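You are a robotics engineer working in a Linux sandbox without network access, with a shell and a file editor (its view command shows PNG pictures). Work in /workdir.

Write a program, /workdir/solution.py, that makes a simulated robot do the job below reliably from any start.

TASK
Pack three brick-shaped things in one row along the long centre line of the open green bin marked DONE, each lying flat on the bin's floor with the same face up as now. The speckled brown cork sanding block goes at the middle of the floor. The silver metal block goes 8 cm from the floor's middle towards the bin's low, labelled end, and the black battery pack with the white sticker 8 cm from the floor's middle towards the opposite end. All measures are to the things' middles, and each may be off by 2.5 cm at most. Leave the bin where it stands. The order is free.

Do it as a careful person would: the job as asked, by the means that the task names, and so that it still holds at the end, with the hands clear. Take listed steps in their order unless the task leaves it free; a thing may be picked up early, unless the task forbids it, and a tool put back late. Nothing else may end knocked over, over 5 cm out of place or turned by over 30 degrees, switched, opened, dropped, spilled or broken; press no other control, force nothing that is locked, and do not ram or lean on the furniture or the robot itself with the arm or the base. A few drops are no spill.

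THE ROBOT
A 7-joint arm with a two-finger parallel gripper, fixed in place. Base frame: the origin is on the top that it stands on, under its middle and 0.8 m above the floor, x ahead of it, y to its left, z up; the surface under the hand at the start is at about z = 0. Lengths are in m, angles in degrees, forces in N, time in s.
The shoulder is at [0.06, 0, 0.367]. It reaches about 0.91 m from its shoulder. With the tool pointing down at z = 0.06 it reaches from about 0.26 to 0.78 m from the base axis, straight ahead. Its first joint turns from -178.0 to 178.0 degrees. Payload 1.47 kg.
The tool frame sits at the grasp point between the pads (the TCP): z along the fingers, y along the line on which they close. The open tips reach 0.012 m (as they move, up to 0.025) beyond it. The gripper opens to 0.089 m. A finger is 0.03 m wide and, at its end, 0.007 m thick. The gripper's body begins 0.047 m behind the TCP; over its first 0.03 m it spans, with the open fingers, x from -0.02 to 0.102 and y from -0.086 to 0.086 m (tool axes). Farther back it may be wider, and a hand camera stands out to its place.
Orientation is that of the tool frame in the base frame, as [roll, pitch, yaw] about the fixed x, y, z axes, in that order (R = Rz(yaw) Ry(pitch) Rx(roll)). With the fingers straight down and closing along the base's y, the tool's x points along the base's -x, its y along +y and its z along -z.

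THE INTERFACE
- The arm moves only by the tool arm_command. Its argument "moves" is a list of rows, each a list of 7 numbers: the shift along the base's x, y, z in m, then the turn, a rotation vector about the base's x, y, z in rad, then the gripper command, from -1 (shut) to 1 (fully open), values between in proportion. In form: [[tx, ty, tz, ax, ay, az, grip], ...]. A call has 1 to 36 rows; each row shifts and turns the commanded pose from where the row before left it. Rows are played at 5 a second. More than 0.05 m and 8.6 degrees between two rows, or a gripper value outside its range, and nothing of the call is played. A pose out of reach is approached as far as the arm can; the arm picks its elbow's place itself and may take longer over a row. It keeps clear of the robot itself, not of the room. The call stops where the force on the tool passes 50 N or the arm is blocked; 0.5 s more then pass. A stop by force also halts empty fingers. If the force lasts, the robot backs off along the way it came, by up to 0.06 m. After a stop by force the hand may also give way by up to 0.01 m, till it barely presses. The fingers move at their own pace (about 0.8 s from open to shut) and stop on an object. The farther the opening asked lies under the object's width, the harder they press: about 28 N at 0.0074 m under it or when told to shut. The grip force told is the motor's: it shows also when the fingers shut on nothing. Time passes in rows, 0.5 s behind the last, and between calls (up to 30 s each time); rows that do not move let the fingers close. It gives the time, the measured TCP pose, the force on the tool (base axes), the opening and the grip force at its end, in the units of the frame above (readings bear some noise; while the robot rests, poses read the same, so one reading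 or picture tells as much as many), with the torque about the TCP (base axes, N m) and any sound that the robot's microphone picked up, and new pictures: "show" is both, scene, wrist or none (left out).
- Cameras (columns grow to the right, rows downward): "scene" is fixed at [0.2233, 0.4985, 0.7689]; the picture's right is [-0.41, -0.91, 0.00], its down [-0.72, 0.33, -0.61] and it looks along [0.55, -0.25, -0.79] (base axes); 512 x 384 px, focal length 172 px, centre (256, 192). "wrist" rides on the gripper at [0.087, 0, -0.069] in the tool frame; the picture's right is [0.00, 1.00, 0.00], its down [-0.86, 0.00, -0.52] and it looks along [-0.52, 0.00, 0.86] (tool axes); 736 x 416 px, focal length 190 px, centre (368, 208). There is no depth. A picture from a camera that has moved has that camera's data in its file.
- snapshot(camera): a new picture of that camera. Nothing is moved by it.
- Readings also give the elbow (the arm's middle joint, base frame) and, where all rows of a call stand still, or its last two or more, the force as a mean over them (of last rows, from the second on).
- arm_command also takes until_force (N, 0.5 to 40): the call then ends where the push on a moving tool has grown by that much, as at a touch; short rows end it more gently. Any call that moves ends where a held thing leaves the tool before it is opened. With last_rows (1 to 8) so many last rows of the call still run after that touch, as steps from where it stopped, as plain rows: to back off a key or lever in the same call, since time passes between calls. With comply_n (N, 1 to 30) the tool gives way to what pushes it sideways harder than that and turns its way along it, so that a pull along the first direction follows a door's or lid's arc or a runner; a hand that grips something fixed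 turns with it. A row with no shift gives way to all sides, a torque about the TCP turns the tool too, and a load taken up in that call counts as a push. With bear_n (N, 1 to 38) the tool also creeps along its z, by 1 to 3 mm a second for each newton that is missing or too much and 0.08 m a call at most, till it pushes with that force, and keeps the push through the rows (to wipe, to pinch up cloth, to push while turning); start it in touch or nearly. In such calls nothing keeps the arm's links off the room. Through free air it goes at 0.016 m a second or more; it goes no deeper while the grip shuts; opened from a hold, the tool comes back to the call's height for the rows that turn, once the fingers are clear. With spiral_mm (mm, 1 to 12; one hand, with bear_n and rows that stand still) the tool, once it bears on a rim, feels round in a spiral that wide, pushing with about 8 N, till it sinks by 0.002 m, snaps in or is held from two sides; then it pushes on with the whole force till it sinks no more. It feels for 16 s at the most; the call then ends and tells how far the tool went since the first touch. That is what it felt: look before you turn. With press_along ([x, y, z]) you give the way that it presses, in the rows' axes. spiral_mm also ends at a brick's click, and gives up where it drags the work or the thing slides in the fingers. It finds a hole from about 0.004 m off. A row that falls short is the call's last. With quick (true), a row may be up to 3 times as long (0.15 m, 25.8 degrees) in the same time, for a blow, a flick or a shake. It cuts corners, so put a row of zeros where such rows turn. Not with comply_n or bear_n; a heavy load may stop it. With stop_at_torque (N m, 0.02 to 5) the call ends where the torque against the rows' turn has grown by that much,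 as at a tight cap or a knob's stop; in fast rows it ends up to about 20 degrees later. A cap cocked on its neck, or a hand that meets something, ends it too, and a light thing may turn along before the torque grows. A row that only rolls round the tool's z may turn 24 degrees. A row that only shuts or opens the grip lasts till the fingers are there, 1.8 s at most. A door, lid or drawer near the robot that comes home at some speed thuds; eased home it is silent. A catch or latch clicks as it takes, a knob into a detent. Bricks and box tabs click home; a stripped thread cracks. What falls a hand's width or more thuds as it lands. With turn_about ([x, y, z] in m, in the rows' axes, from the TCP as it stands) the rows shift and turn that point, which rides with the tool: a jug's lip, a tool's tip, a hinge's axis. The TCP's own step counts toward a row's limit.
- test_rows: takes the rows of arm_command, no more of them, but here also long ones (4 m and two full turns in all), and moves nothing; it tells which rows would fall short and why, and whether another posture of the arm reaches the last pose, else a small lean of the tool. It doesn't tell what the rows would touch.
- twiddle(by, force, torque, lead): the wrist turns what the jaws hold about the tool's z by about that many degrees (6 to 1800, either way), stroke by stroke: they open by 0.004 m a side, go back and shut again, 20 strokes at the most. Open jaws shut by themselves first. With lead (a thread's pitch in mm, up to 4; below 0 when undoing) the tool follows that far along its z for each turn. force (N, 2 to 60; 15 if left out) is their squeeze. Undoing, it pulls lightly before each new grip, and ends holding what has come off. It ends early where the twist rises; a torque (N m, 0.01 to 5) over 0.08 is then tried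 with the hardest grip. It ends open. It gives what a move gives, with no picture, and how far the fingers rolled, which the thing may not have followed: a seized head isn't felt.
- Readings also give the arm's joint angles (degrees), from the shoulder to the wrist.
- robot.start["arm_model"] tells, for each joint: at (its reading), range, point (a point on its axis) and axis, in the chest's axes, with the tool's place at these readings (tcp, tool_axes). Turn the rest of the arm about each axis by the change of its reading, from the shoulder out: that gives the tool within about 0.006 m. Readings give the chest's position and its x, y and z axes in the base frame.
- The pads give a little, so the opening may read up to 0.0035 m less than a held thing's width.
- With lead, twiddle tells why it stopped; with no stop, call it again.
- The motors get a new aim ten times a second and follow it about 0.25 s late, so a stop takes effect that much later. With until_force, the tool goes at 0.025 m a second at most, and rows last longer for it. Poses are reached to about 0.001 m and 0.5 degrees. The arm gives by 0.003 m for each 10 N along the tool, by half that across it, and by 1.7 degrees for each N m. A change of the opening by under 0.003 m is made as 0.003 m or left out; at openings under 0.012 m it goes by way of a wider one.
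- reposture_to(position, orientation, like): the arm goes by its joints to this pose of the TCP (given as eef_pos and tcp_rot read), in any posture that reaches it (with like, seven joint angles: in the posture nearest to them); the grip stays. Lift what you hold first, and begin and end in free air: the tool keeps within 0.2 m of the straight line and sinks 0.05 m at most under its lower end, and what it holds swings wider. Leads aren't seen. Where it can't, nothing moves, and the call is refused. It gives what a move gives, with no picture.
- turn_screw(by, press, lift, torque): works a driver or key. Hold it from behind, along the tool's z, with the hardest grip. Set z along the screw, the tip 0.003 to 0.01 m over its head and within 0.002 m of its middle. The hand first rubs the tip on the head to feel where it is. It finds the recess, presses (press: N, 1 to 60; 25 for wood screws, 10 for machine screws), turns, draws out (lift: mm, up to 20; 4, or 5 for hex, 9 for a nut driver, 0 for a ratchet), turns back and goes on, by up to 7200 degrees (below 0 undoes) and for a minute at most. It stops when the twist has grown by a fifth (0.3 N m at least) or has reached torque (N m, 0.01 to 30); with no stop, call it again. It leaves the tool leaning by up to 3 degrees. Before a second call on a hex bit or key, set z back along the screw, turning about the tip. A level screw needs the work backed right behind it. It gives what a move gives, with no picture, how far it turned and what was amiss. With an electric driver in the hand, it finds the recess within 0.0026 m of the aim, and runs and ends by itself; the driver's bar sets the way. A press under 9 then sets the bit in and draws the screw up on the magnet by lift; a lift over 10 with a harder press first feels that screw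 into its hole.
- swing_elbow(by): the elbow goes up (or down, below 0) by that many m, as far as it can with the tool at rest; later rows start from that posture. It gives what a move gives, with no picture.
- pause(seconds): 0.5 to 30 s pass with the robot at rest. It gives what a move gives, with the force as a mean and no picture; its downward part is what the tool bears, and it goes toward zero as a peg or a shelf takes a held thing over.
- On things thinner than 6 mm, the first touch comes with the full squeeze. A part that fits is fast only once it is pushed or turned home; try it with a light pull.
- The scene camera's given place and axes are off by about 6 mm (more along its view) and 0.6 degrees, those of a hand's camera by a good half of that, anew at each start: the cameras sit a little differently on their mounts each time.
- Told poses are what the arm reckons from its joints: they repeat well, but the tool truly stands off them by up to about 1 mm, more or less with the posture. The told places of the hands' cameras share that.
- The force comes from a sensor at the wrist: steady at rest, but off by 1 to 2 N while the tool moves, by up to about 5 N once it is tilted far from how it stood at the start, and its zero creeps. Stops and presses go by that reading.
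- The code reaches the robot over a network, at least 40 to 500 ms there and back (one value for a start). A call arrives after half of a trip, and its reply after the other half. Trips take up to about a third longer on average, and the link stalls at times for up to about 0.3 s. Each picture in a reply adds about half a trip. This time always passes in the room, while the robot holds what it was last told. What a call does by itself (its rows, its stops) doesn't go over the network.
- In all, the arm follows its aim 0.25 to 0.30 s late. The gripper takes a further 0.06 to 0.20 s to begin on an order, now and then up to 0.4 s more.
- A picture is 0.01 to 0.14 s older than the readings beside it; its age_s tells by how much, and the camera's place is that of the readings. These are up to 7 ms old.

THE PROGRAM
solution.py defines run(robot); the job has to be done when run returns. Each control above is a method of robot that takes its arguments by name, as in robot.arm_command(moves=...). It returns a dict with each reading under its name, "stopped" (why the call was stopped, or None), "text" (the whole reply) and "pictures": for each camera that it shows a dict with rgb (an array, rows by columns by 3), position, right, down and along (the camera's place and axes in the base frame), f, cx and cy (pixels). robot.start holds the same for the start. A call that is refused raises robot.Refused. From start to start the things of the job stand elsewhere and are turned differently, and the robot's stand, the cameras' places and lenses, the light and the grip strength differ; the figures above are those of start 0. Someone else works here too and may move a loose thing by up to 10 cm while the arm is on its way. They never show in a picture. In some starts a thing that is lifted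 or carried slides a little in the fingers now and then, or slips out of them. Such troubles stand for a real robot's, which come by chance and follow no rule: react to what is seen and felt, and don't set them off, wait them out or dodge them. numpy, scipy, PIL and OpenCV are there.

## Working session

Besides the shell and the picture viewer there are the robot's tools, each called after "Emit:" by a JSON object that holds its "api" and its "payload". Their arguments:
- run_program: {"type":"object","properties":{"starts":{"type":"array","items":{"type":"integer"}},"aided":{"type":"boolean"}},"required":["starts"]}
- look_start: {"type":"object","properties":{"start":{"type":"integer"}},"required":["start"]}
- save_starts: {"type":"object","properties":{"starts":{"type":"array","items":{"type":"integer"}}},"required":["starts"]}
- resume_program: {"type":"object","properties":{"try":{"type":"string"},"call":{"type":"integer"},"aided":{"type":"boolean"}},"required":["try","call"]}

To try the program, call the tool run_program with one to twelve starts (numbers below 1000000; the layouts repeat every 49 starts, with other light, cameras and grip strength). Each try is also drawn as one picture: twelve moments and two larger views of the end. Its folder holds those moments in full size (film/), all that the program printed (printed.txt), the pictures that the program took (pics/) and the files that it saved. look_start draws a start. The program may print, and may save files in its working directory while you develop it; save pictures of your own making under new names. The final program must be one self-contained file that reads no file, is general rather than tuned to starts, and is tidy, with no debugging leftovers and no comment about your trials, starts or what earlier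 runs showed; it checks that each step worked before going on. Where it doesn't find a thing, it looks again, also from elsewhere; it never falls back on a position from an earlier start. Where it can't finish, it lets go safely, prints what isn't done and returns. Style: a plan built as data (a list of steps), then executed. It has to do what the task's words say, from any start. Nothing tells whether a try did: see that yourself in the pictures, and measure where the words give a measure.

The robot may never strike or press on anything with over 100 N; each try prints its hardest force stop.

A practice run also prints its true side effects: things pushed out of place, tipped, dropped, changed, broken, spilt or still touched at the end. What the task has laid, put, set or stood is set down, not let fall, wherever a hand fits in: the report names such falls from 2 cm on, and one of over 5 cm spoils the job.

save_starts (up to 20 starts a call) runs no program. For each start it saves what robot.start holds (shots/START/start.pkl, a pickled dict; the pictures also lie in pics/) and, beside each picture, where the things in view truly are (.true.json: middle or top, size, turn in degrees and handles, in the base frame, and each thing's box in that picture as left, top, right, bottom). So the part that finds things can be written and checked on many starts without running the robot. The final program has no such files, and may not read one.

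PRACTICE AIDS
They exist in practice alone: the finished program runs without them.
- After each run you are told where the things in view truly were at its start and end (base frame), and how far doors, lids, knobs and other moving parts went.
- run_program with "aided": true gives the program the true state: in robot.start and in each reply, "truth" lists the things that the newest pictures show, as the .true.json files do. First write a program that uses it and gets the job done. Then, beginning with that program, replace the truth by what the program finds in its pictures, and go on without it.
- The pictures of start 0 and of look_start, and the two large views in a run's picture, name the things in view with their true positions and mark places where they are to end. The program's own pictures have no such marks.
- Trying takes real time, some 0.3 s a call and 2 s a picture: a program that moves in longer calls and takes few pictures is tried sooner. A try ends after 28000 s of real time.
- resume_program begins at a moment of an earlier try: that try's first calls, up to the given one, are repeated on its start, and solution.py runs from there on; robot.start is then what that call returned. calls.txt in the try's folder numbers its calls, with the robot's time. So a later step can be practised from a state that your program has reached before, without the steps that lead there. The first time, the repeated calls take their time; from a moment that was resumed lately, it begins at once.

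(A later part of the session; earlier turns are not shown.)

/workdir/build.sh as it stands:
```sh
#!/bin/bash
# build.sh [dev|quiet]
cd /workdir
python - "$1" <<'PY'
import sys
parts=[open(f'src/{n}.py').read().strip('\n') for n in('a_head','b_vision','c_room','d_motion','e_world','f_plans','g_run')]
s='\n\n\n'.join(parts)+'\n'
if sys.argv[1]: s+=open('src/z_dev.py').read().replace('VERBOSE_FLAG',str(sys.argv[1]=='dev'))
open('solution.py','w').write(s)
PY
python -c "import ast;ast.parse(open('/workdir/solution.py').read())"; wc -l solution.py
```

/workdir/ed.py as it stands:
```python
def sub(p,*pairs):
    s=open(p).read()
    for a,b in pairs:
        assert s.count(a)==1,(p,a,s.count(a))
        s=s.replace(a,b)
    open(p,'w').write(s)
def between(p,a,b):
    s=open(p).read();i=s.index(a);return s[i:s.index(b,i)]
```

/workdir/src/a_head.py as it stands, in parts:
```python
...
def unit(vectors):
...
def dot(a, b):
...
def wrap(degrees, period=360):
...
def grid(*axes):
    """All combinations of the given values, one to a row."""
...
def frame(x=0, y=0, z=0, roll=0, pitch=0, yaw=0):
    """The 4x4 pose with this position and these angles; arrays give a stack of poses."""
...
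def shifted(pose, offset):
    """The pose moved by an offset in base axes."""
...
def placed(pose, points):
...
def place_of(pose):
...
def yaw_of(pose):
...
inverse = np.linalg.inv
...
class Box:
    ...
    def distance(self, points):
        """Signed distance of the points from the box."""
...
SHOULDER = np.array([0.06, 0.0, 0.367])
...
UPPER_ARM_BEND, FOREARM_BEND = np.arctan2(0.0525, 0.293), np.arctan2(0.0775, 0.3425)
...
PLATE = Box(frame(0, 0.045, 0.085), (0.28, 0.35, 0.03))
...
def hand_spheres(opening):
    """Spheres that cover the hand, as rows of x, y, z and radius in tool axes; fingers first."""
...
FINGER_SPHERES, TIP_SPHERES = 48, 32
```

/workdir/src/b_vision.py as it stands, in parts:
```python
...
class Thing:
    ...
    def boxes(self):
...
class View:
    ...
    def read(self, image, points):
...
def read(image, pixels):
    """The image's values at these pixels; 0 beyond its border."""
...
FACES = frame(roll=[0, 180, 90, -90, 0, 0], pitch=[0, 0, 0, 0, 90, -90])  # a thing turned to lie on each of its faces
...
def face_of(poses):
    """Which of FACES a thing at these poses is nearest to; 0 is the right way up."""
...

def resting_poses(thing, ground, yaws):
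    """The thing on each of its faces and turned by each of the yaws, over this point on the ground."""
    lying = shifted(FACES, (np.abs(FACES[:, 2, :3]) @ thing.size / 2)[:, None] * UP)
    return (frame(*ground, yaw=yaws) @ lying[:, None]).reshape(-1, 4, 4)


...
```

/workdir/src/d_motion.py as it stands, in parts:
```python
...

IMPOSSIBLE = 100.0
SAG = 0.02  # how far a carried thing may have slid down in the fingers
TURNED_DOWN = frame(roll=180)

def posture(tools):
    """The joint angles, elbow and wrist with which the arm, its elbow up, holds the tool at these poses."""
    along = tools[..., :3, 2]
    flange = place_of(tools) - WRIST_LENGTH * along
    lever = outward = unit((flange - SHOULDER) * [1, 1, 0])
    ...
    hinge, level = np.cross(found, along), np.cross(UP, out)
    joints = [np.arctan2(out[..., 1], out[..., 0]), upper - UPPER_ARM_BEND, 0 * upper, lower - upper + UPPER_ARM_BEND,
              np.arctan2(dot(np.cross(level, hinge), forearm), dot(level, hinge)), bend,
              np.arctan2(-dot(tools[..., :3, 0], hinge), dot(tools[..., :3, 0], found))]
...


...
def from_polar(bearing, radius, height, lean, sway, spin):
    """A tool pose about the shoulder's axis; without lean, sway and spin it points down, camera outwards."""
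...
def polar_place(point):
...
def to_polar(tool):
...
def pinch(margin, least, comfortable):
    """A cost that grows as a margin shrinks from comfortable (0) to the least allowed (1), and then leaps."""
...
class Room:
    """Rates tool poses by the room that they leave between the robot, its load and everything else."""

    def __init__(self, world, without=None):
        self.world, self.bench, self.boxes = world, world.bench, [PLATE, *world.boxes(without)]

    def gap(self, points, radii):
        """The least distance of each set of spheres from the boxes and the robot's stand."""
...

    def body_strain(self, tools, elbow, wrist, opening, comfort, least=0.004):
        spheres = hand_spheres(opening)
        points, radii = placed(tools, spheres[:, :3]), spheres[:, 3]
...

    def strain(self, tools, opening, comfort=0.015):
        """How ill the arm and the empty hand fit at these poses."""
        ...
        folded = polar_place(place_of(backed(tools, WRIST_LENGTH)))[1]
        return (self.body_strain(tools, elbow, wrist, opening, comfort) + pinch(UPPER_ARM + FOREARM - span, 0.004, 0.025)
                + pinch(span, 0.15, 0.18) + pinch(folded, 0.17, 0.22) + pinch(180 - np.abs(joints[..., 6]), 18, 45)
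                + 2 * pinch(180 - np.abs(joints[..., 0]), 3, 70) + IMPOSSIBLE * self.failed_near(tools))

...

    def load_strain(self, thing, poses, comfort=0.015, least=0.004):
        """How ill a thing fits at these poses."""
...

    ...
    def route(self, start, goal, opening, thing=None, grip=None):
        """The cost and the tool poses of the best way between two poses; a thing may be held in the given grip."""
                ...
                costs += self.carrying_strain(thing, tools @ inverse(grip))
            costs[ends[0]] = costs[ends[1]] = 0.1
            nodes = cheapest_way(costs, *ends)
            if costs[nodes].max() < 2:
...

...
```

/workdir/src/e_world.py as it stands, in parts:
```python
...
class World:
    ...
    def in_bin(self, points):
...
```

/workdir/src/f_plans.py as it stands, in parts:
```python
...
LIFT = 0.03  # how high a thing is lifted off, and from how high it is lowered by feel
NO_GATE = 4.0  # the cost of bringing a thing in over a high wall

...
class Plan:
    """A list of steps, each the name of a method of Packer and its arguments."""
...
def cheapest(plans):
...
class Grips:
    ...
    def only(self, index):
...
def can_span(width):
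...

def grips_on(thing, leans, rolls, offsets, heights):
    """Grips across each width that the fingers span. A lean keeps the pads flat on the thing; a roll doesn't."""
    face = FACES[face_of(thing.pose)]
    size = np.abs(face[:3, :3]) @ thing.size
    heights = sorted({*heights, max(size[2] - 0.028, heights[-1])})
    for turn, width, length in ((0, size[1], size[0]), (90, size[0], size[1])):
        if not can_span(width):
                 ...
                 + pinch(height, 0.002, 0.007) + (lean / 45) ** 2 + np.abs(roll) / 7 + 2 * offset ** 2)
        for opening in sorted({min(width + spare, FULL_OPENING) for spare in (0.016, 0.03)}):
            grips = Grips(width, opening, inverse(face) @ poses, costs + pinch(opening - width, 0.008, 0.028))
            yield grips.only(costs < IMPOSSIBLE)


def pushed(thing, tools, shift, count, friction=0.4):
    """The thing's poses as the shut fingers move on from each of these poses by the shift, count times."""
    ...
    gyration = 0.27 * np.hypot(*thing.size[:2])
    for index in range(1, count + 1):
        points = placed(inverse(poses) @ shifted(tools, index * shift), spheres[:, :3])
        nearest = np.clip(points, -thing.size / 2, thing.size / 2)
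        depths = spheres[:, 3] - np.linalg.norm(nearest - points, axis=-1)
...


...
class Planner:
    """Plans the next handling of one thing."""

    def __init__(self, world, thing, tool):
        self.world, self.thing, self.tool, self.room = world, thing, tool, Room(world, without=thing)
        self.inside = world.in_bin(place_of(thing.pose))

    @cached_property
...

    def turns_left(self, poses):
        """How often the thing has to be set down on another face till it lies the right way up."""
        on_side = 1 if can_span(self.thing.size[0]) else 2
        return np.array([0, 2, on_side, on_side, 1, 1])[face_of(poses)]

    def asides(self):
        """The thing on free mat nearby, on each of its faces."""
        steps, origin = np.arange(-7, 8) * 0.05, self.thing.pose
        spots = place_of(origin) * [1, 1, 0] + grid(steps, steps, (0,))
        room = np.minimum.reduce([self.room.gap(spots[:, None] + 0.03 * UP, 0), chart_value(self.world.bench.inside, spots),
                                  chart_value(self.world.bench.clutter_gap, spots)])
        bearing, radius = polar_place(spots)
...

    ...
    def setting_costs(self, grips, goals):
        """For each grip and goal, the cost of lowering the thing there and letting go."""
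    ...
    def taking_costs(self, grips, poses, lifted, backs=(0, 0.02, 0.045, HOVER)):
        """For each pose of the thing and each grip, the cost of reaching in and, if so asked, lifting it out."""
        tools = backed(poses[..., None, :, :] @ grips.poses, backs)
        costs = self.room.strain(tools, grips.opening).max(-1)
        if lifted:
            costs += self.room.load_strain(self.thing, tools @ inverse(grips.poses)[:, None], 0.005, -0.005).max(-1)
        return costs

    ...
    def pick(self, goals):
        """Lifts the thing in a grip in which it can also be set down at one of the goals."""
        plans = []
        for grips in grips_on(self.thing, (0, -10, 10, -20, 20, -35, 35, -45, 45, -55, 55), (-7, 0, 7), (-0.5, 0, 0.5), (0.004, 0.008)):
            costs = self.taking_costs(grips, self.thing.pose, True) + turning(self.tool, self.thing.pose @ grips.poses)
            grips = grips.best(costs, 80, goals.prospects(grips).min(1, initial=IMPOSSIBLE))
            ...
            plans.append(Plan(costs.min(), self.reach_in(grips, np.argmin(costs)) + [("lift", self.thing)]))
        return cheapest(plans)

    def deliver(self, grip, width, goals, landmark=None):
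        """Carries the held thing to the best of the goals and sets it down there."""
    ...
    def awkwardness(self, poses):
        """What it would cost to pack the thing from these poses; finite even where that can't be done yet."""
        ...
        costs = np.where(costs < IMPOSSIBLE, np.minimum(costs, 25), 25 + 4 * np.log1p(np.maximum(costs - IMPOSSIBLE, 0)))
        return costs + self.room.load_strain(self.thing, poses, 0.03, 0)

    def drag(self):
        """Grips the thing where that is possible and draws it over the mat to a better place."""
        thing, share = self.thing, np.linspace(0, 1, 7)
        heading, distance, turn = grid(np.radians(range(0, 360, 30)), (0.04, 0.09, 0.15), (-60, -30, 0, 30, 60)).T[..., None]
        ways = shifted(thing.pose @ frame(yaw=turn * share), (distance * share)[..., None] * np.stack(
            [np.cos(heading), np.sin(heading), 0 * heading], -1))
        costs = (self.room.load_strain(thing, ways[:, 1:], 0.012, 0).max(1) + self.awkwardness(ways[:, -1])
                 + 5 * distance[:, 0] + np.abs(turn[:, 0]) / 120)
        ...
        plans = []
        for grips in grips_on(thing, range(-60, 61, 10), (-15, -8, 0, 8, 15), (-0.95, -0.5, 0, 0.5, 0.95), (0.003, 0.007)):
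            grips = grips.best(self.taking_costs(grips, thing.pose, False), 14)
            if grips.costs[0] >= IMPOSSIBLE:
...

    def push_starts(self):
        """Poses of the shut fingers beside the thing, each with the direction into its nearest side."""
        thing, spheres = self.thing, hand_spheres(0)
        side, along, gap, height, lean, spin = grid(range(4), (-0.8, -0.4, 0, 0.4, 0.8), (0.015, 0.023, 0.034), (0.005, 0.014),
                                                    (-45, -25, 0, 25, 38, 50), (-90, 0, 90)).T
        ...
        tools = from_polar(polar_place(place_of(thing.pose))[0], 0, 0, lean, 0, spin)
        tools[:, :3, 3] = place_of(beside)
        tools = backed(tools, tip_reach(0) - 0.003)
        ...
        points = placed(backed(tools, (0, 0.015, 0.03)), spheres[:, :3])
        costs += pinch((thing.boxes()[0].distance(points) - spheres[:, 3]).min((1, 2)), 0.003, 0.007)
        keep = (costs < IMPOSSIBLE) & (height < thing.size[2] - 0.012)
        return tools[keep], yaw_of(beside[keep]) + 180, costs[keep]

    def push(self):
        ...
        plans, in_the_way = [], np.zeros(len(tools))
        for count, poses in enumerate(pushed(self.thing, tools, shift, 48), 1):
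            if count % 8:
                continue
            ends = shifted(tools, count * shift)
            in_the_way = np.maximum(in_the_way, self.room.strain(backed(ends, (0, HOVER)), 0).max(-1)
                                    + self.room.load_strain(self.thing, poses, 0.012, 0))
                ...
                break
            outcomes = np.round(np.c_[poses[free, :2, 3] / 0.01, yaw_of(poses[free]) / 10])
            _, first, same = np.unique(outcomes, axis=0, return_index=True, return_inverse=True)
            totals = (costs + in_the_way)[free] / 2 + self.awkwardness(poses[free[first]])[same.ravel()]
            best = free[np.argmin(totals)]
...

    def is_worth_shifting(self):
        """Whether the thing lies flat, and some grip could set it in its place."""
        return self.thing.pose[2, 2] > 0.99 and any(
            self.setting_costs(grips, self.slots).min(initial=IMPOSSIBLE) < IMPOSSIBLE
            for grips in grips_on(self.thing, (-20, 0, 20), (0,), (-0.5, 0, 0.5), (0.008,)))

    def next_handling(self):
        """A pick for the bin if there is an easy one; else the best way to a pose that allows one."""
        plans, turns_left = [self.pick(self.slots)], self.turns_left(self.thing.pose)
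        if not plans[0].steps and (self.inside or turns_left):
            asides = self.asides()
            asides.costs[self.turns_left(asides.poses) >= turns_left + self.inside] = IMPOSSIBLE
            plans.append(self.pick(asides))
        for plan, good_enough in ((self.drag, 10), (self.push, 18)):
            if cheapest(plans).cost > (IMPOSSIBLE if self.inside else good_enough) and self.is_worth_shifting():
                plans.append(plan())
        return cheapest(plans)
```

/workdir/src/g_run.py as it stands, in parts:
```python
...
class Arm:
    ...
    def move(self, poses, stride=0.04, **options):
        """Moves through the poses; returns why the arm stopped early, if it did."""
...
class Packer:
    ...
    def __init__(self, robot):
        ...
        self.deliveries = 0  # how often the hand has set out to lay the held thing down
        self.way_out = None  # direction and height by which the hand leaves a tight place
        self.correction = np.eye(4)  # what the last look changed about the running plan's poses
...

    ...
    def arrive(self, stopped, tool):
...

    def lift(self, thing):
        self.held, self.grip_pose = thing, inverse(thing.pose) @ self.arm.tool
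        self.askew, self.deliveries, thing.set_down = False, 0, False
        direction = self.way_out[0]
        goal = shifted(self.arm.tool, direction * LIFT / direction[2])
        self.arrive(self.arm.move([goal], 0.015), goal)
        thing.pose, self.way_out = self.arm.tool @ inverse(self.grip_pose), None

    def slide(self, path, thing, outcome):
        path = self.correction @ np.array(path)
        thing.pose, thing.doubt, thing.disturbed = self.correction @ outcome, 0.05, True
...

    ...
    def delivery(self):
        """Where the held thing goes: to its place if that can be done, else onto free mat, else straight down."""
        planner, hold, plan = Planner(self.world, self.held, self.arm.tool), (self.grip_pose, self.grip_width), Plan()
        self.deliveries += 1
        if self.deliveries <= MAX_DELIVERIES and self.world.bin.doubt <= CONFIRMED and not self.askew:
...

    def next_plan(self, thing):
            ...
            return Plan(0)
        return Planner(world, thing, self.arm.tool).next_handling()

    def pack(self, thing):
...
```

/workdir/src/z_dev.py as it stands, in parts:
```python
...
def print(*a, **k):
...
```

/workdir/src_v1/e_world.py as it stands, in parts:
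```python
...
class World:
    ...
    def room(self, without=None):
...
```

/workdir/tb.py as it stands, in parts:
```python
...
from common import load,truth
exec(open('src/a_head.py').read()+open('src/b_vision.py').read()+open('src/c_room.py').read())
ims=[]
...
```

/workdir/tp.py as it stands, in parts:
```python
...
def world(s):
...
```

```bash
cd /workdir && python - <<'EOF'
from ed import sub, between
sub('src/f_plans.py',
('''        costs = self.room.strain(tools, grips.opening).max(-1)
        if lifted:
''','''        closing = np.vstack([hand_spheres(gap)[:TIP_SPHERES] for gap in np.linspace(grips.width, grips.opening, 3)[:2]])
        caught = self.room.gap(placed(tools[..., 0, :, :], closing[:, :3]), closing[:, 3]) < 0.001
        costs = self.room.strain(tools, grips.opening).max(-1) + IMPOSSIBLE * caught
        if lifted:
'''))
sub('src/g_run.py',
(between('src/g_run.py','    def lift(','    def slide('),
'''    def lift(self, thing):
        """Lifts the thing off; if the hand is held back, the thing is to be put straight down again."""
        self.held, self.grip_pose = thing, inverse(thing.pose) @ self.arm.tool
        self.askew, self.deliveries, thing.set_down = False, np.inf, False
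        (direction, _), self.way_out = self.way_out, None
        goal = shifted(self.arm.tool, direction * LIFT / direction[2])
        self.arrive(self.arm.move([goal], 0.015), goal)
        thing.pose, self.deliveries = self.arm.tool @ inverse(self.grip_pose), 0

'''))
EOF
cat > fz.py <<'EOF'
# fuzz: things fallen into the bin. fz.py seed count
exec(open('tp.py').read().split("if __name__")[0])
rng=np.random.default_rng(int(sys.argv[1]));out=[]
def handle(W,th,tool):
    log=''
    for k in range(7):
        P=Planner(W,th,tool);p=P.next_handling()
        if not p.steps: return log+' NOPLAN'
        ks=[x[0] for x in p.steps];t=p.steps[2][1]
        if 'lift' in ks:
            grip=inverse(th.pose)@t;w=p.steps[3][2];P.tool=shifted(t,-t[:3,2]*LIFT/-t[2,2])
            g=P.slots;g.gates=None;q=P.deliver(grip,w,g)
            if q.steps: return log+' pick%.0f ok'%p.cost
            q=P.deliver(grip,w,P.asides());th.pose=q.steps[-2][1];log+=' aside%.0f>%d'%(p.cost,face_of(th.pose))
        else: th.pose=[x for x in p.steps if x[0]=='slide'][0][3];log+=' drag' if 'grip' in ks else ' push'
    return log+' LOOP'
for n in range(int(sys.argv[2])):
    s=int(rng.integers(49));k=int(rng.integers(3));face=int(rng.choice([0,0,0,1,2,2,4]));u=rng.random(3*400).reshape(-1,3)
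    W,tool=world(s);th=W.bricks[k]
    for o in W.bricks[:k]: o.pose=W.bin.pose@frame(o.slot*1.06,0,.004+o.size[2]/2,yaw=90)
    R=Room(W,without=th);ok=False
    for a,b,c in u:
        yaw=90+(c-.5)*50;pose=W.bin.pose@resting_poses(th,np.array([-.12+a*(th.slot+.13),(b-.5)*.12,.004]),np.array([yaw]))[face]
        pts=placed(pose,grid(*[np.linspace(-.5,.5,7)]*3)*th.size)
        if R.gap(pts,0)>.001: ok=True;break
    if not ok: continue
    th.pose=pose;rel=inverse(W.bin.pose)@pose;t0=time.time()
    r=handle(W,th,tool);out.append(r)
    if 'ok' not in r or len(sys.argv)>3: print(n,s,th.name[:3],'face',face,np.round(rel[:2,3]*1000),round(yaw),'gap %.0f'%(1000*R.gap(pts,0)),r,'%.0fs'%(time.time()-t0),flush=True)
print(sum('ok' in r for r in out),'of',len(out))
EOF
export OMP_NUM_THREADS=1; time python fz.py 1 60
```

```text
9 33 cor face 2 [-94. -35.] 74 gap 2  aside22>2 aside11>4 NOPLAN 2s
13 5 sil face 2 [-97. -15.] 91 gap 18  aside11>2 NOPLAN 3s
16 18 sil face 0 [-85.  41.] 100 gap 12  push push push push push push push LOOP 21s
17 7 sil face 1 [-87. -48.] 77 gap 8  NOPLAN 1s
25 23 sil face 4 [-76.  55.] 95 gap 22  aside10>4 NOPLAN 3s
27 40 sil face 0 [-88. -34.] 100 gap 10  push push push push push push push LOOP 20s
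32 1 sil face 4 [-84. -21.] 108 gap 17  aside10>4 NOPLAN 3s
34 24 sil face 0 [-77.  50.] 88 gap 10  push push push push push push push LOOP 20s
44 45 sil face 4 [-80.  42.] 106 gap 22  aside10>4 NOPLAN 3s
47 45 bat face 2 [-54.  51.] 66 gap 2  aside10>2 NOPLAN 2s
51 23 sil face 1 [-80.  55.] 84 gap 4  NOPLAN 1s
55 33 cor face 2 [-60. -30.] 115 gap 9  aside12>5 NOPLAN 2s
48 of 60
real	4m6.859s
user	4m2.720s
sys	0m3.722s
```

```bash
cd /workdir && python - <<'EOF'
from ed import sub, between
sub('src/b_vision.py',
('''def resting_poses(''','''def as_lying(thing):
    """The thing as a box whose z axis is the one nearest to upright, and the turn from that box to the thing."""
    face = FACES[face_of(thing.pose)]
    return Box(thing.pose @ inverse(face), np.abs(face[:3, :3]) @ thing.size), face


def resting_poses('''))
sub('src/d_motion.py',
('''    def __init__(self, world, without=None):
        self.world, self.bench, self.boxes = world, world.bench, [PLATE, *world.boxes(without)]
''','''    def __init__(self, world, without=None, least=MARGIN):
        self.world, self.bench, self.boxes, self.least = world, world.bench, [PLATE, *world.boxes(without)], least
'''),
('IMPOSSIBLE = 100.0\n','IMPOSSIBLE = 100.0\nMARGIN, TIGHT_MARGIN = 0.004, 0.0012  # the least room beside the hand: as a rule, and where nothing else will do\n'),
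('opening, comfort, least=0.004):\n        spheres','opening, comfort, least):\n        spheres'),
('self.body_strain(tools, elbow, wrist, opening, comfort) +','self.body_strain(tools, elbow, wrist, opening, comfort, self.least) +'),
('comfort=0.015, least=0.004):','comfort=0.015, least=MARGIN):'),
('''            costs[ends[0]] = costs[ends[1]] = 0.1
''','''            if self.world.in_bin(place_of(start)):  # straight up is a way out, however tight
                upwards = np.s_[0, ends[0][1]:, ends[0][2]]
                costs[upwards] = np.minimum(costs[upwards], IMPOSSIBLE / 2)
            costs[ends[0]] = costs[ends[1]] = 0.1
'''))
p='src/f_plans.py'
sub(p,
('''def grips_on(thing, leans, rolls, offsets, heights):''','''def grips_on(thing, leans, rolls, offsets, heights, spares=SPARES):'''),
('NO_GATE = 4.0 ','SPARES, TIGHT_SPARES = (0.016, 0.03), (0.008, 0.016)  # how much wider than a thing the fingers open to take it\nNO_GATE = 4.0 '),
('''    face = FACES[face_of(thing.pose)]
    size = np.abs(face[:3, :3]) @ thing.size
    heights = sorted({*heights, max(size[2] - 0.028, heights[-1])})
''','''    box, face = as_lying(thing)
    size = box.size
    heights = sorted({*heights, *(size[2] - depth for depth in (0.028, 0.016) if size[2] - depth > 0.02 - (depth > 0.02) * 0.012)})
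'''),
('for spare in (0.016, 0.03)}','for spare in spares}'),
('pinch(opening - width, 0.008, 0.028)','pinch(opening - width, 0.007, 0.028)'),
(between(p,'def pushed(','    for index in range(1, count + 1):'),
'''def pushed(box, tools, shift, count, friction=0.4):
    """The box's poses as the shut fingers move on from each of these poses by the shift, count times."""
    spheres = hand_spheres(0)[:TIP_SPHERES]
    poses, each = np.repeat(box.pose[None], len(tools), 0), np.arange(len(tools))
    gyration = 0.27 * np.hypot(*box.size[:2])
'''),
('np.clip(points, -thing.size / 2, thing.size / 2)','np.clip(points, -box.size / 2, box.size / 2)'),
('''    def __init__(self, world, thing, tool):
        self.world, self.thing, self.tool, self.room = world, thing, tool, Room(world, without=thing)
        self.inside = world.in_bin(place_of(thing.pose))
''','''    def __init__(self, world, thing, tool, tight=False):
        self.world, self.thing, self.tool, self.inside = world, thing, tool, world.in_bin(place_of(thing.pose))
        self.room, self.spares = Room(world, thing, TIGHT_MARGIN if tight else MARGIN), TIGHT_SPARES if tight else SPARES
        self.box, self.face = as_lying(thing)
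'''),
('''        for grips in grips_on(self.thing, (0, -10, 10, -20, 20, -35, 35, -45, 45, -55, 55), (-7, 0, 7), (-0.5, 0, 0.5), (0.004, 0.008)):
''','''        offsets = (-0.8, -0.4, 0, 0.4, 0.8) if self.turns_left(self.thing.pose) else (-0.5, 0, 0.5)
        leans = (0, -10, 10, -20, 20, -35, 35, -45, 45, -55, 55)
        for grips in grips_on(self.thing, leans, (-7, 0, 7), offsets, (0.004, 0.008), self.spares):
'''),
('''        ways = shifted(thing.pose @ frame(yaw=turn * share), (distance * share)[..., None] * np.stack(
            [np.cos(heading), np.sin(heading), 0 * heading], -1))
''','''        ways = frame(distance * share * np.cos(heading), distance * share * np.sin(heading)) @ (
            self.box.pose @ frame(yaw=turn * share) @ self.face)
'''),
('''        for grips in grips_on(thing, range(-60, 61, 10), (-15, -8, 0, 8, 15), (-0.95, -0.5, 0, 0.5, 0.95), (0.003, 0.007)):
''','''        rolls, offsets = (-15, -8, 0, 8, 15), (-0.95, -0.5, 0, 0.5, 0.95)
        for grips in grips_on(thing, range(-60, 61, 10), rolls, offsets, (0.003, 0.007), self.spares):
'''),
(between(p,'        thing, spheres = self.thing, hand_spheres(0)\n','        tools[:, :3, 3] = place_of(beside)'),
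'''        box, spheres = self.box, hand_spheres(0)
        side, along, gap, height, lean, spin = grid(range(4), (-0.8, -0.4, 0, 0.4, 0.8), (0.011, 0.016, 0.023, 0.034), (0.005, 0.014),
                                                    (-45, -25, 0, 25, 38, 50), (-90, 0, 90, 180)).T
        depth, breadth = box.size[side.astype(int) % 2] / 2, box.size[1 - side.astype(int) % 2] / 2
        beside = box.pose @ frame(yaw=90 * side) @ frame(depth + gap, along * breadth)
        tools = from_polar(yaw_of(beside) if self.inside else polar_place(place_of(box.pose))[0], 0, 0, lean, 0, spin)
'''),
('pinch((thing.boxes()[0].distance(points) - spheres[:, 3]).min((1, 2)), 0.003, 0.007)','pinch((box.distance(points) - spheres[:, 3]).min((1, 2)), 0.75 * self.room.least, 0.007)'),
('(height < thing.size[2] - 0.012)','(height < box.size[2] - 0.012)'),
('''enumerate(pushed(self.thing, tools, shift, 48), 1):
            if count % 8:
                continue
            ends = shifted(tools, count * shift)
''','''enumerate(pushed(self.box, tools, shift, 48), 1):
            if count % 8:
                continue
            ends, headings, poses = shifted(tools, count * shift), yaw_of(poses), poses @ self.face
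'''),
('yaw_of(poses[free]) / 10]','headings[free] / 10]'),
(between(p,'    def is_worth_shifting(','        return cheapest(plans)\n\x00') if False else open(p).read()[open(p).read().index('    def is_worth_shifting('):],
'''    def is_worth_shifting(self):
        """Whether the thing lies flat on a face, and has to be turned over or could be set in its place."""
        return self.box.pose[2, 2] > 0.99 and (self.turns_left(self.thing.pose) or any(
            self.setting_costs(grips, self.slots).min(initial=IMPOSSIBLE) < IMPOSSIBLE
            for grips in grips_on(self.thing, (-20, 0, 20), (0,), (-0.5, 0, 0.5), (0.008,))))

    def picks(self):
        """A pick for the bin; failing that, one that takes the thing out of the bin or turns it over."""
        plan, turns_left = self.pick(self.slots), self.turns_left(self.thing.pose)
        if plan.steps or not (self.inside or turns_left):
            return plan
        asides = self.asides()
        asides.costs[self.turns_left(asides.poses) >= turns_left + self.inside] = IMPOSSIBLE
        return self.pick(asides)

    def next_handling(self):
        """A pick if there is an easy one; else the best way to a pose that allows one."""
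        plans, awkward = [self.picks()], self.inside or self.turns_left(self.thing.pose)
        for plan, good_enough in ((self.drag, 10), (self.push, 18)):
            if cheapest(plans).cost > (IMPOSSIBLE if awkward else good_enough) and self.is_worth_shifting():
                plans.append(plan())
        return cheapest(plans)
'''))
EOF
cat > fz2.py <<'EOF'
# which (thing, face, yaw, radius) on free mat can be turned over
exec(open('tp.py').read().split("if __name__")[0])
W,tool=world(3)
for k in range(3):
  th=W.bricks[k]
  for o in W.bricks: o.pose=None
  for face in (1,2,4):
    o=''
    for yaw in range(0,180,30):
        th.pose=resting_poses(th,np.array([.5,-.3,0]),np.array([yaw-34]))[face]
        o+=' %4.0f'%Planner(W,th,tool).picks().cost
    print(th.name[:3],face,o,flush=True)
EOF
export OMP_NUM_THREADS=1; time python fz2.py
```

```text
bat 1    11   11   11   11   11   11
bat 2     6    7    7  inf    6    6
bat 4   inf    1    1    1    1    2
cor 1    11   11   11   11   11   11
cor 2    11   11   11   11   11   11
cor 4   inf   11    8    6    6    6
sil 1    12   12   11   11   12   11
sil 2     2    2    3  inf    2    1
sil 4   inf    3    1    1    1    2
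real	1m16.863s
user	1m11.326s
sys	0m5.532s
```

```bash
cd /workdir && python - <<'EOF'
from ed import sub, between
sub('src/d_motion.py',('pinch(180 - np.abs(joints[..., 6]), 18, 45)','3 * pinch(180 - np.abs(joints[..., 6]), 0, 45)'))
p='src/f_plans.py'
sub(p,
(between(p,'    heights = sorted({*heights, *(size','    for turn, width, length'),
'''    heights = [*heights, size[2] - 0.028] if size[2] > 0.036 else heights
'''),
(between(p,'        offsets = (-0.8, -0.4, 0, 0.4, 0.8) if','            costs = self.taking_costs(grips, self.thing.pose, True) + turning'),
'''        leans, offsets, heights = (0, -10, 10, -20, 20, -35, 35, -45, 45, -55, 55), (-0.5, 0, 0.5), (0.004, 0.008)
        if self.turns_left(self.thing.pose):
            offsets, heights = (-0.8, -0.4, 0, 0.4, 0.8), (*heights, self.box.size[2] - 0.014)
        for grips in grips_on(self.thing, leans, (-7, 0, 7), offsets, heights, self.spares):
'''))
sub('src/g_run.py',
('''        return Planner(world, thing, self.arm.tool).next_handling()
''','''        plan = Planner(world, thing, self.arm.tool).next_handling()
        return plan if plan.steps else Planner(world, thing, self.arm.tool, tight=True).next_handling()
'''))
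sub('fz.py',("        if not p.steps: return log+' NOPLAN'","        if not p.steps: P=Planner(W,th,tool,True);p=P.next_handling();log+=' T'\n        if not p.steps: return log+' NOPLAN'"),
("            if q.steps: return log+' pick%.0f ok'%p.cost\n            q=P.deliver(grip,w,P.asides());",
 "            ok=bool(q.steps);q=q if ok else P.deliver(grip,w,P.asides())\n            if P.room.route(P.tool,q.steps[0][1],w,th,grip)[0]==np.inf: return log+' NOROUTE'\n            if ok: return log+' pick%.0f ok'%p.cost\n            "),
("g=P.slots;","P=Planner(W,th,P.tool);g=P.slots;"))
EOF
export OMP_NUM_THREADS=1; time python fz.py 1 60
```

```text
16 18 sil face 0 [-85.  41.] 100 gap 12  push push push push push push push LOOP 19s
17 7 sil face 1 [-87. -48.] 77 gap 8  push push push push push push push LOOP 21s
25 23 sil face 4 [-76.  55.] 95 gap 22  aside10>4 drag drag drag drag drag drag LOOP 28s
27 40 sil face 0 [-88. -34.] 100 gap 10  push push push push push push push LOOP 19s
34 24 sil face 0 [-77.  50.] 88 gap 10  push push push push push push push LOOP 19s
47 45 bat face 2 [-54.  51.] 66 gap 2  aside10>2 drag drag drag drag drag drag LOOP 23s
51 23 sil face 1 [-80.  55.] 84 gap 4  push push push push push push push LOOP 18s
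55 33 cor face 2 [-60. -30.] 115 gap 9  aside12>5 drag drag drag drag drag drag LOOP 19s
52 of 60
real	6m30.650s
user	6m25.465s
sys	0m6.129s
```

```bash
cd /workdir && python - <<'EOF'
from ed import sub
sub('fz.py',("    th.pose=pose;rel","    if len(sys.argv)>3 and str(n) not in sys.argv[3:]: continue\n    th.pose=pose;rel"),
("        ks=[x[0] for x in p.steps];t=p.steps[2][1]\n","        ks=[x[0] for x in p.steps];t=p.steps[2][1]\n        if len(sys.argv)>3 and k<3: rel=inverse(W.bin.pose)@P.box.pose;b,r=polar_place(place_of(th.pose));print('   ',np.round(rel[:2,3]*1000),round(yaw_of(rel)),'polar %.0f %.2f yaw %.0f'%(b,r,wrap(yaw_of(P.box.pose)-b,180)),P.box.size,'cost %.1f'%p.cost,np.round(to_polar(t),2),'awk %.1f'%P.awkwardness(th.pose[None])[0])\n"))
EOF
export OMP_NUM_THREADS=1; time python fz.py 1 60 16 25 27 47 55
```

```text
    [-85.  41.] 100 polar 51 0.34 yaw 3 [0.07  0.045 0.022] cost 37.4 [ 53.1    0.41   0.03  -0.     0.   -88.91] awk 32.2
    [-85.  41.] 100 polar 51 0.34 yaw 3 [0.07  0.045 0.022] cost 37.4 [ 53.1    0.41   0.03  -0.     0.   -88.91] awk 32.2
    [-85.  41.] 100 polar 51 0.34 yaw 3 [0.07  0.045 0.022] cost 37.4 [ 53.1    0.41   0.03  -0.     0.   -88.91] awk 32.2
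16 18 sil face 0 [-85.  41.] 100 gap 12  push push push push push push push LOOP 18s
    [-76.  55.] 95 polar -68 0.50 yaw -51 [0.022 0.045 0.07 ] cost 10.3 [-68.14   0.5    0.08  -0.     0.   -50.81] awk 11.9
    [ -8. 222.] 95 polar -86 0.57 yaw -33 [0.022 0.045 0.07 ] cost 14.8 [-86.25   0.57   0.07  -0.     0.   -32.7 ] awk 11.6
    [-41. 200.] 95 polar -82 0.57 yaw -37 [0.022 0.045 0.07 ] cost 14.8 [-82.25   0.57   0.07  -0.     0.   -36.71] awk 11.6
25 23 sil face 4 [-76.  55.] 95 gap 22  aside10>4 drag drag drag drag drag drag LOOP 27s
    [-88. -34.] 100 polar -99 0.32 yaw 8 [0.07  0.045 0.022] cost 38.5 [-98.83   0.26   0.03   0.     0.    98.33] awk 33.6
    [-86. -41.] 93 polar -99 0.33 yaw 2 [0.07  0.045 0.022] cost 43.1 [-101.15    0.26    0.03    0.      0.     94.17] awk 33.5
    [-81. -58.] 88 polar -98 0.34 yaw -4 [0.07  0.045 0.022] cost 42.7 [-94.98   0.28   0.03   0.     0.    82.86] awk 37.2
27 40 sil face 0 [-88. -34.] 100 gap 10  push push push push push push push LOOP 18s
    [-54.  51.] 66 polar -26 0.41 yaw -29 [0.075 0.045 0.05 ] cost 10.3 [-26.19   0.4    0.05   8.77  -4.82 -28.59] awk 12.6
    [246. -61.] 66 polar -73 0.40 yaw 18 [0.075 0.045 0.05 ] cost 14.8 [-73.4    0.4    0.05   0.    -0.    18.25] awk 11.6
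    [225. -26.] 66 polar -68 0.41 yaw 13 [0.075 0.045 0.05 ] cost 14.8 [-68.03   0.41   0.05   0.     0.    12.89] awk 11.6
47 45 bat face 2 [-54.  51.] 66 gap 2  aside10>2 drag drag drag drag drag drag LOOP 24s
    [-60. -30.] 115 polar 20 0.29 yaw 59 [0.11  0.03  0.062] cost 11.6 [  21.74    0.29    0.07  -20.98  -28.68 -128.63] awk 12.1
    [ 54. 238.] -125 polar 25 0.58 yaw -7 [0.03  0.062 0.11 ] cost 14.8 [25.48  0.58  0.11  0.    0.   83.04] awk 11.6
    [ 87. 262.] -125 polar 24 0.61 yaw -5 [0.03  0.062 0.11 ] cost 14.8 [ 23.88   0.61   0.11  -0.     0.   -95.35] awk 11.6
55 33 cor face 2 [-60. -30.] 115 gap 9  aside12>5 drag drag drag drag drag drag LOOP 21s
0 of 5
real	2m46.982s
user	2m41.309s
sys	0m6.586s
```

```bash
cd /workdir && cat > /tmp/a.py <<'EOF'
exec(open('tp.py').read().split("if __name__")[0])
W,tool=world(3);th=W.bricks[0]
for o in W.bricks: o.pose=None
th.pose=resting_poses(th,np.array([.5,-.3,0]),np.array([90-34]))[2]
P=Planner(W,th,tool)
for g in grips_on(th,(-55,-45,-35,35,45,55),(0,),(0,),(.02,)):
    if g.opening<.089 : continue
    t=th.pose@g.poses;c=P.taking_costs(g,th.pose,True);J=posture(t)[0]
    for i in range(len(t)):
        if g.costs[i]<3: print(g.width,np.round(to_polar(t[i]),2),np.round(J[i]),'%.1f %.1f'%(g.costs[i],c[i]),'body %.1f'%P.room.body_strain(t[i],*posture(t[i])[1:],g.opening,.015,.004), '%.1f'%P.setting_costs(g.only([i]),P.asides()).min())
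EOF
export OMP_NUM_THREADS=1; python /tmp/a.py | head -30; python fz2.py
```

```text
0.075 [ -34.28    0.54    0.04  -55.     -0.23 -179.84] [-34.  90.   0.  23.  -0. 122. 180.] 1.9 146.4 body 0.0 0.0
0.075 [ -34.28    0.54    0.04  -55.     -0.23 -179.84] [-34.  90.   0.  23.  -0. 123. 180.] 1.9 146.3 body 0.0 0.0
0.075 [ -34.28    0.54    0.04  -45.     -0.2  -179.8 ] [-34.  88.   0.  23.  -0. 114. 180.] 1.4 120.9 body 0.0 10.0
0.075 [ -34.28    0.54    0.04  -45.     -0.2  -179.8 ] [-34.  88.   0.  23.  -0. 114. 180.] 1.4 120.9 body 0.0 10.0
0.075 [ -34.28    0.54    0.04  -35.     -0.16 -179.77] [-34.  70.   0.  55.  -0.  90. 180.] 1.0 105.7 body 0.0 10.0
0.075 [ -34.28    0.54    0.04  -35.     -0.16 -179.77] [-34.  69.   0.  55.  -0.  90. 180.] 1.0 105.7 body 0.0 10.0
0.075 [ -34.29    0.53    0.04   35.      0.17 -179.76] [-34.  44.   0. 136.  -0. -34. 180.] 1.0 3.0 body 0.0 10.0
0.075 [ -34.29    0.53    0.04   35.      0.17 -179.76] [-34.  43.   0. 136.  -0. -34. 180.] 1.0 3.0 body 0.0 10.0
0.075 [ -34.29    0.52    0.04   45.      0.21 -179.79] [-34.  51.   0. 136.  -0. -52. 180.] 1.4 3.1 body 0.1 10.1
0.075 [ -34.29    0.52    0.04   45.      0.21 -179.79] [-34.  50.   0. 136.  -0. -52. 180.] 1.4 3.0 body 0.0 10.0
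0.075 [ -34.29    0.52    0.04   55.      0.24 -179.83] [ -34.   59.    0. -226.   -0.  -68.  180.] 1.9 207.6 body 204.6 20.0
0.075 [ -34.29    0.52    0.04   55.      0.24 -179.83] [ -34.   59.    0. -226.   -0.  -68.  180.] 1.9 206.9 body 203.9 20.0
0.075 [-34.29   0.52   0.04  55.     0.24   0.17] [ -34.   59.    0. -226.   -0.  -68.   -0.] 1.9 0.0 body 0.0 10.0
0.075 [-34.29   0.52   0.04  55.     0.24   0.17] [ -34.   59.    0. -226.   -0.  -68.   -0.] 1.9 0.0 body 0.0 10.0
0.075 [-34.29   0.52   0.04  45.     0.21   0.21] [-34.  51.   0. 136.  -0. -52.  -0.] 1.4 0.0 body 0.0 10.0
0.075 [-34.29   0.52   0.04  45.     0.21   0.21] [-34.  50.   0. 136.  -0. -52.  -0.] 1.4 0.0 body 0.0 10.0
0.075 [-34.29   0.53   0.04  35.     0.17   0.24] [-34.  44.   0. 136.  -0. -34.  -0.] 1.0 0.0 body 0.0 10.0
0.075 [-34.29   0.53   0.04  35.     0.17   0.24] [-34.  43.   0. 136.  -0. -34.  -0.] 1.0 0.0 body 0.0 10.0
0.075 [-34.28   0.54   0.04 -35.    -0.16   0.23] [-34.  70.   0.  55.  -0.  90.  -0.] 1.0 102.8 body 0.0 0.0
0.075 [-34.28   0.54   0.04 -35.    -0.16   0.23] [-34.  69.   0.  55.  -0.  90.  -0.] 1.0 102.8 body 0.0 0.0
0.075 [-34.28   0.54   0.04 -45.    -0.2    0.2 ] [-34.  88.   0.  23.  -0. 114.  -0.] 1.4 117.9 body 0.1 0.0
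0.075 [-34.28   0.54   0.04 -45.    -0.2    0.2 ] [-34.  88.   0.  23.  -0. 114.  -0.] 1.4 117.9 body 0.0 0.0
0.075 [-34.28   0.54   0.04 -55.    -0.23   0.16] [-34.  90.   0.  23.  -0. 122.  -0.] 1.9 321.9 body 204.6 0.0
0.075 [-34.28   0.54   0.04 -55.    -0.23   0.16] [-34.  90.   0.  23.  -0. 123.  -0.] 1.9 321.1 body 203.9 0.0
bat 1    11   11   11   11   11   11
bat 2     6    7    7  inf    6    6
bat 4   inf    1    1    1    1    2
cor 1    11   11   11   11   11   11
cor 2    11   11   11   11   11   11
cor 4   inf   11    8    6    6    6
sil 1    12   12   11   11   12   11
sil 2     7    8    8  inf    8    7
sil 4   inf    3    1    1    2    2
```

```bash
cd /workdir && python - <<'EOF'
from ed import sub, between
sub('src/d_motion.py',('''    joints = [np.arctan2(out[..., 1], out[..., 0]), upper - UPPER_ARM_BEND, 0 * upper, lower - upper + UPPER_ARM_BEND,
''','''    fold = (lower - upper + UPPER_ARM_BEND) % (2 * np.pi)
    joints = [np.arctan2(out[..., 1], out[..., 0]), upper - UPPER_ARM_BEND, 0 * upper, fold,
'''))
p='src/f_plans.py'
sub(p,
(between(p,'    def turns_left(','    def asides('),
'''    def turns_left(self, poses):
        """How often the thing has to be set down on another face till it lies the right way up.

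        A top that faces away from the robot adds a part of a turn, as the hand has to come from that side.
        """
        on_side = 1 if can_span(self.thing.size[0]) else 2
        turns = np.array([0, 2, on_side, on_side, 1, 1])[face_of(poses)]
        facing_away = dot(poses[..., :3, 2], unit((place_of(poses) - SHOULDER) * [1, 1, 0]))
        return turns + 0.4 * (turns > 0) * np.maximum(facing_away, 0)

'''),
('self.turns_left(asides.poses) >= turns_left + self.inside]','self.turns_left(asides.poses) > turns_left + (0.5 if self.inside else -0.1)]'),
('''        return costs + self.room.load_strain(self.thing, poses, 0.03, 0)

''','''        return costs + self.room.load_strain(self.thing, poses, 0.03, 0)

    def outlook(self, poses):
        """The cost of shifting the thing to these poses; in the bin, only a clear gain is worth that."""
        costs = self.awkwardness(np.vstack([self.thing.pose[None], poses]))
        return costs[1:] + IMPOSSIBLE * (self.inside & (costs[1:] > costs[0] - 0.5))

'''),
('self.awkwardness(ways[:, -1])','self.outlook(ways[:, -1])'),
('self.awkwardness(poses[free[first]])','self.outlook(poses[free[first]])'),
)
EOF
export OMP_NUM_THREADS=1; python fz2.py; time python fz.py 1 60
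```

```text
bat 1    11   11   11   11   11   11
bat 2     6    7    7   10    6    6
bat 4    10    1    1    1    1    2
cor 1    11   11   11   11   11   11
cor 2    11   11   11   11   11   11
cor 4    10   11    8    6    6    6
sil 1    12   12   11   11   12   12
sil 2     7    8    8   10    8    7
sil 4    10    3    1    1    2    2
60 of 60
real	4m43.153s
user	4m39.671s
sys	0m4.432s
```

```bash
cd /workdir && python - <<'EOF'
from ed import sub, between
p='src/g_run.py'
sub(p,
('''        plan = Planner(world, thing, self.arm.tool).next_handling()
        return plan if plan.steps else Planner(world, thing, self.arm.tool, tight=True).next_handling()
''','''        plan = Planner(world, thing, self.arm.tool).next_handling()
        self.tight = not plan.steps
        return Planner(world, thing, self.arm.tool, tight=True).next_handling() if self.tight else plan
'''),
('''        planner, hold, plan = Planner(self.world, self.held, self.arm.tool), (self.grip_pose, self.grip_width), Plan()
''','''        planner = Planner(self.world, self.held, self.arm.tool, self.tight)
        hold, plan = (self.grip_pose, self.grip_width), Plan()
'''),
('''        self.way_out = None  # direction''','''        self.tight = False  # the running handling could only be planned with tight margins
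        self.way_out = None  # direction'''))
EOF
./build.sh dev; export OMP_NUM_THREADS=1; (python tp.py $(seq 0 48) > v/tp_all.txt 2>&1; python fz.py 2 80 > v/fz2.txt 2>&1) ; echo done
```

```text
1731 solution.py
Still running in the background as job /tmp/bash_jobs.1000/14114641ea04 (pid 6213).
```

```bash
cd /workdir && wc -l v/tp_all.txt; grep -c "drag" v/tp_all.txt; grep "NO PLAN\|ASIDE\|push\|Error\|unknown" v/tp_all.txt | cut -c1-120; awk '$4>9' v/tp_all.txt | grep -v "unknown\|push" | cut -c1-100; cat v/fz2.txt
```

```text
168 v/tp_all.txt
17
15 cor push 18.4 R0.80 [25.  2.  5.] 6.7s move [ 0.047 -0.011] -55
20 cor push 19.2 R0.84 [38.  3.  4.] 4.6s move [0.007 0.033] -48
33 silver block unknown
43 cor push 19.5 R0.18 [-23.  -9. -71.] 3.6s move [0.045 0.008] 51
44 cor push 18.6 R0.82 [25.  2.  5.] 5.0s move [0.025 0.016] -43
 0 sil drag  9.6 R0.83 [ 39. -11. -13.] 1.9s move [-0.09  0.  ] -30
80 of 80
```

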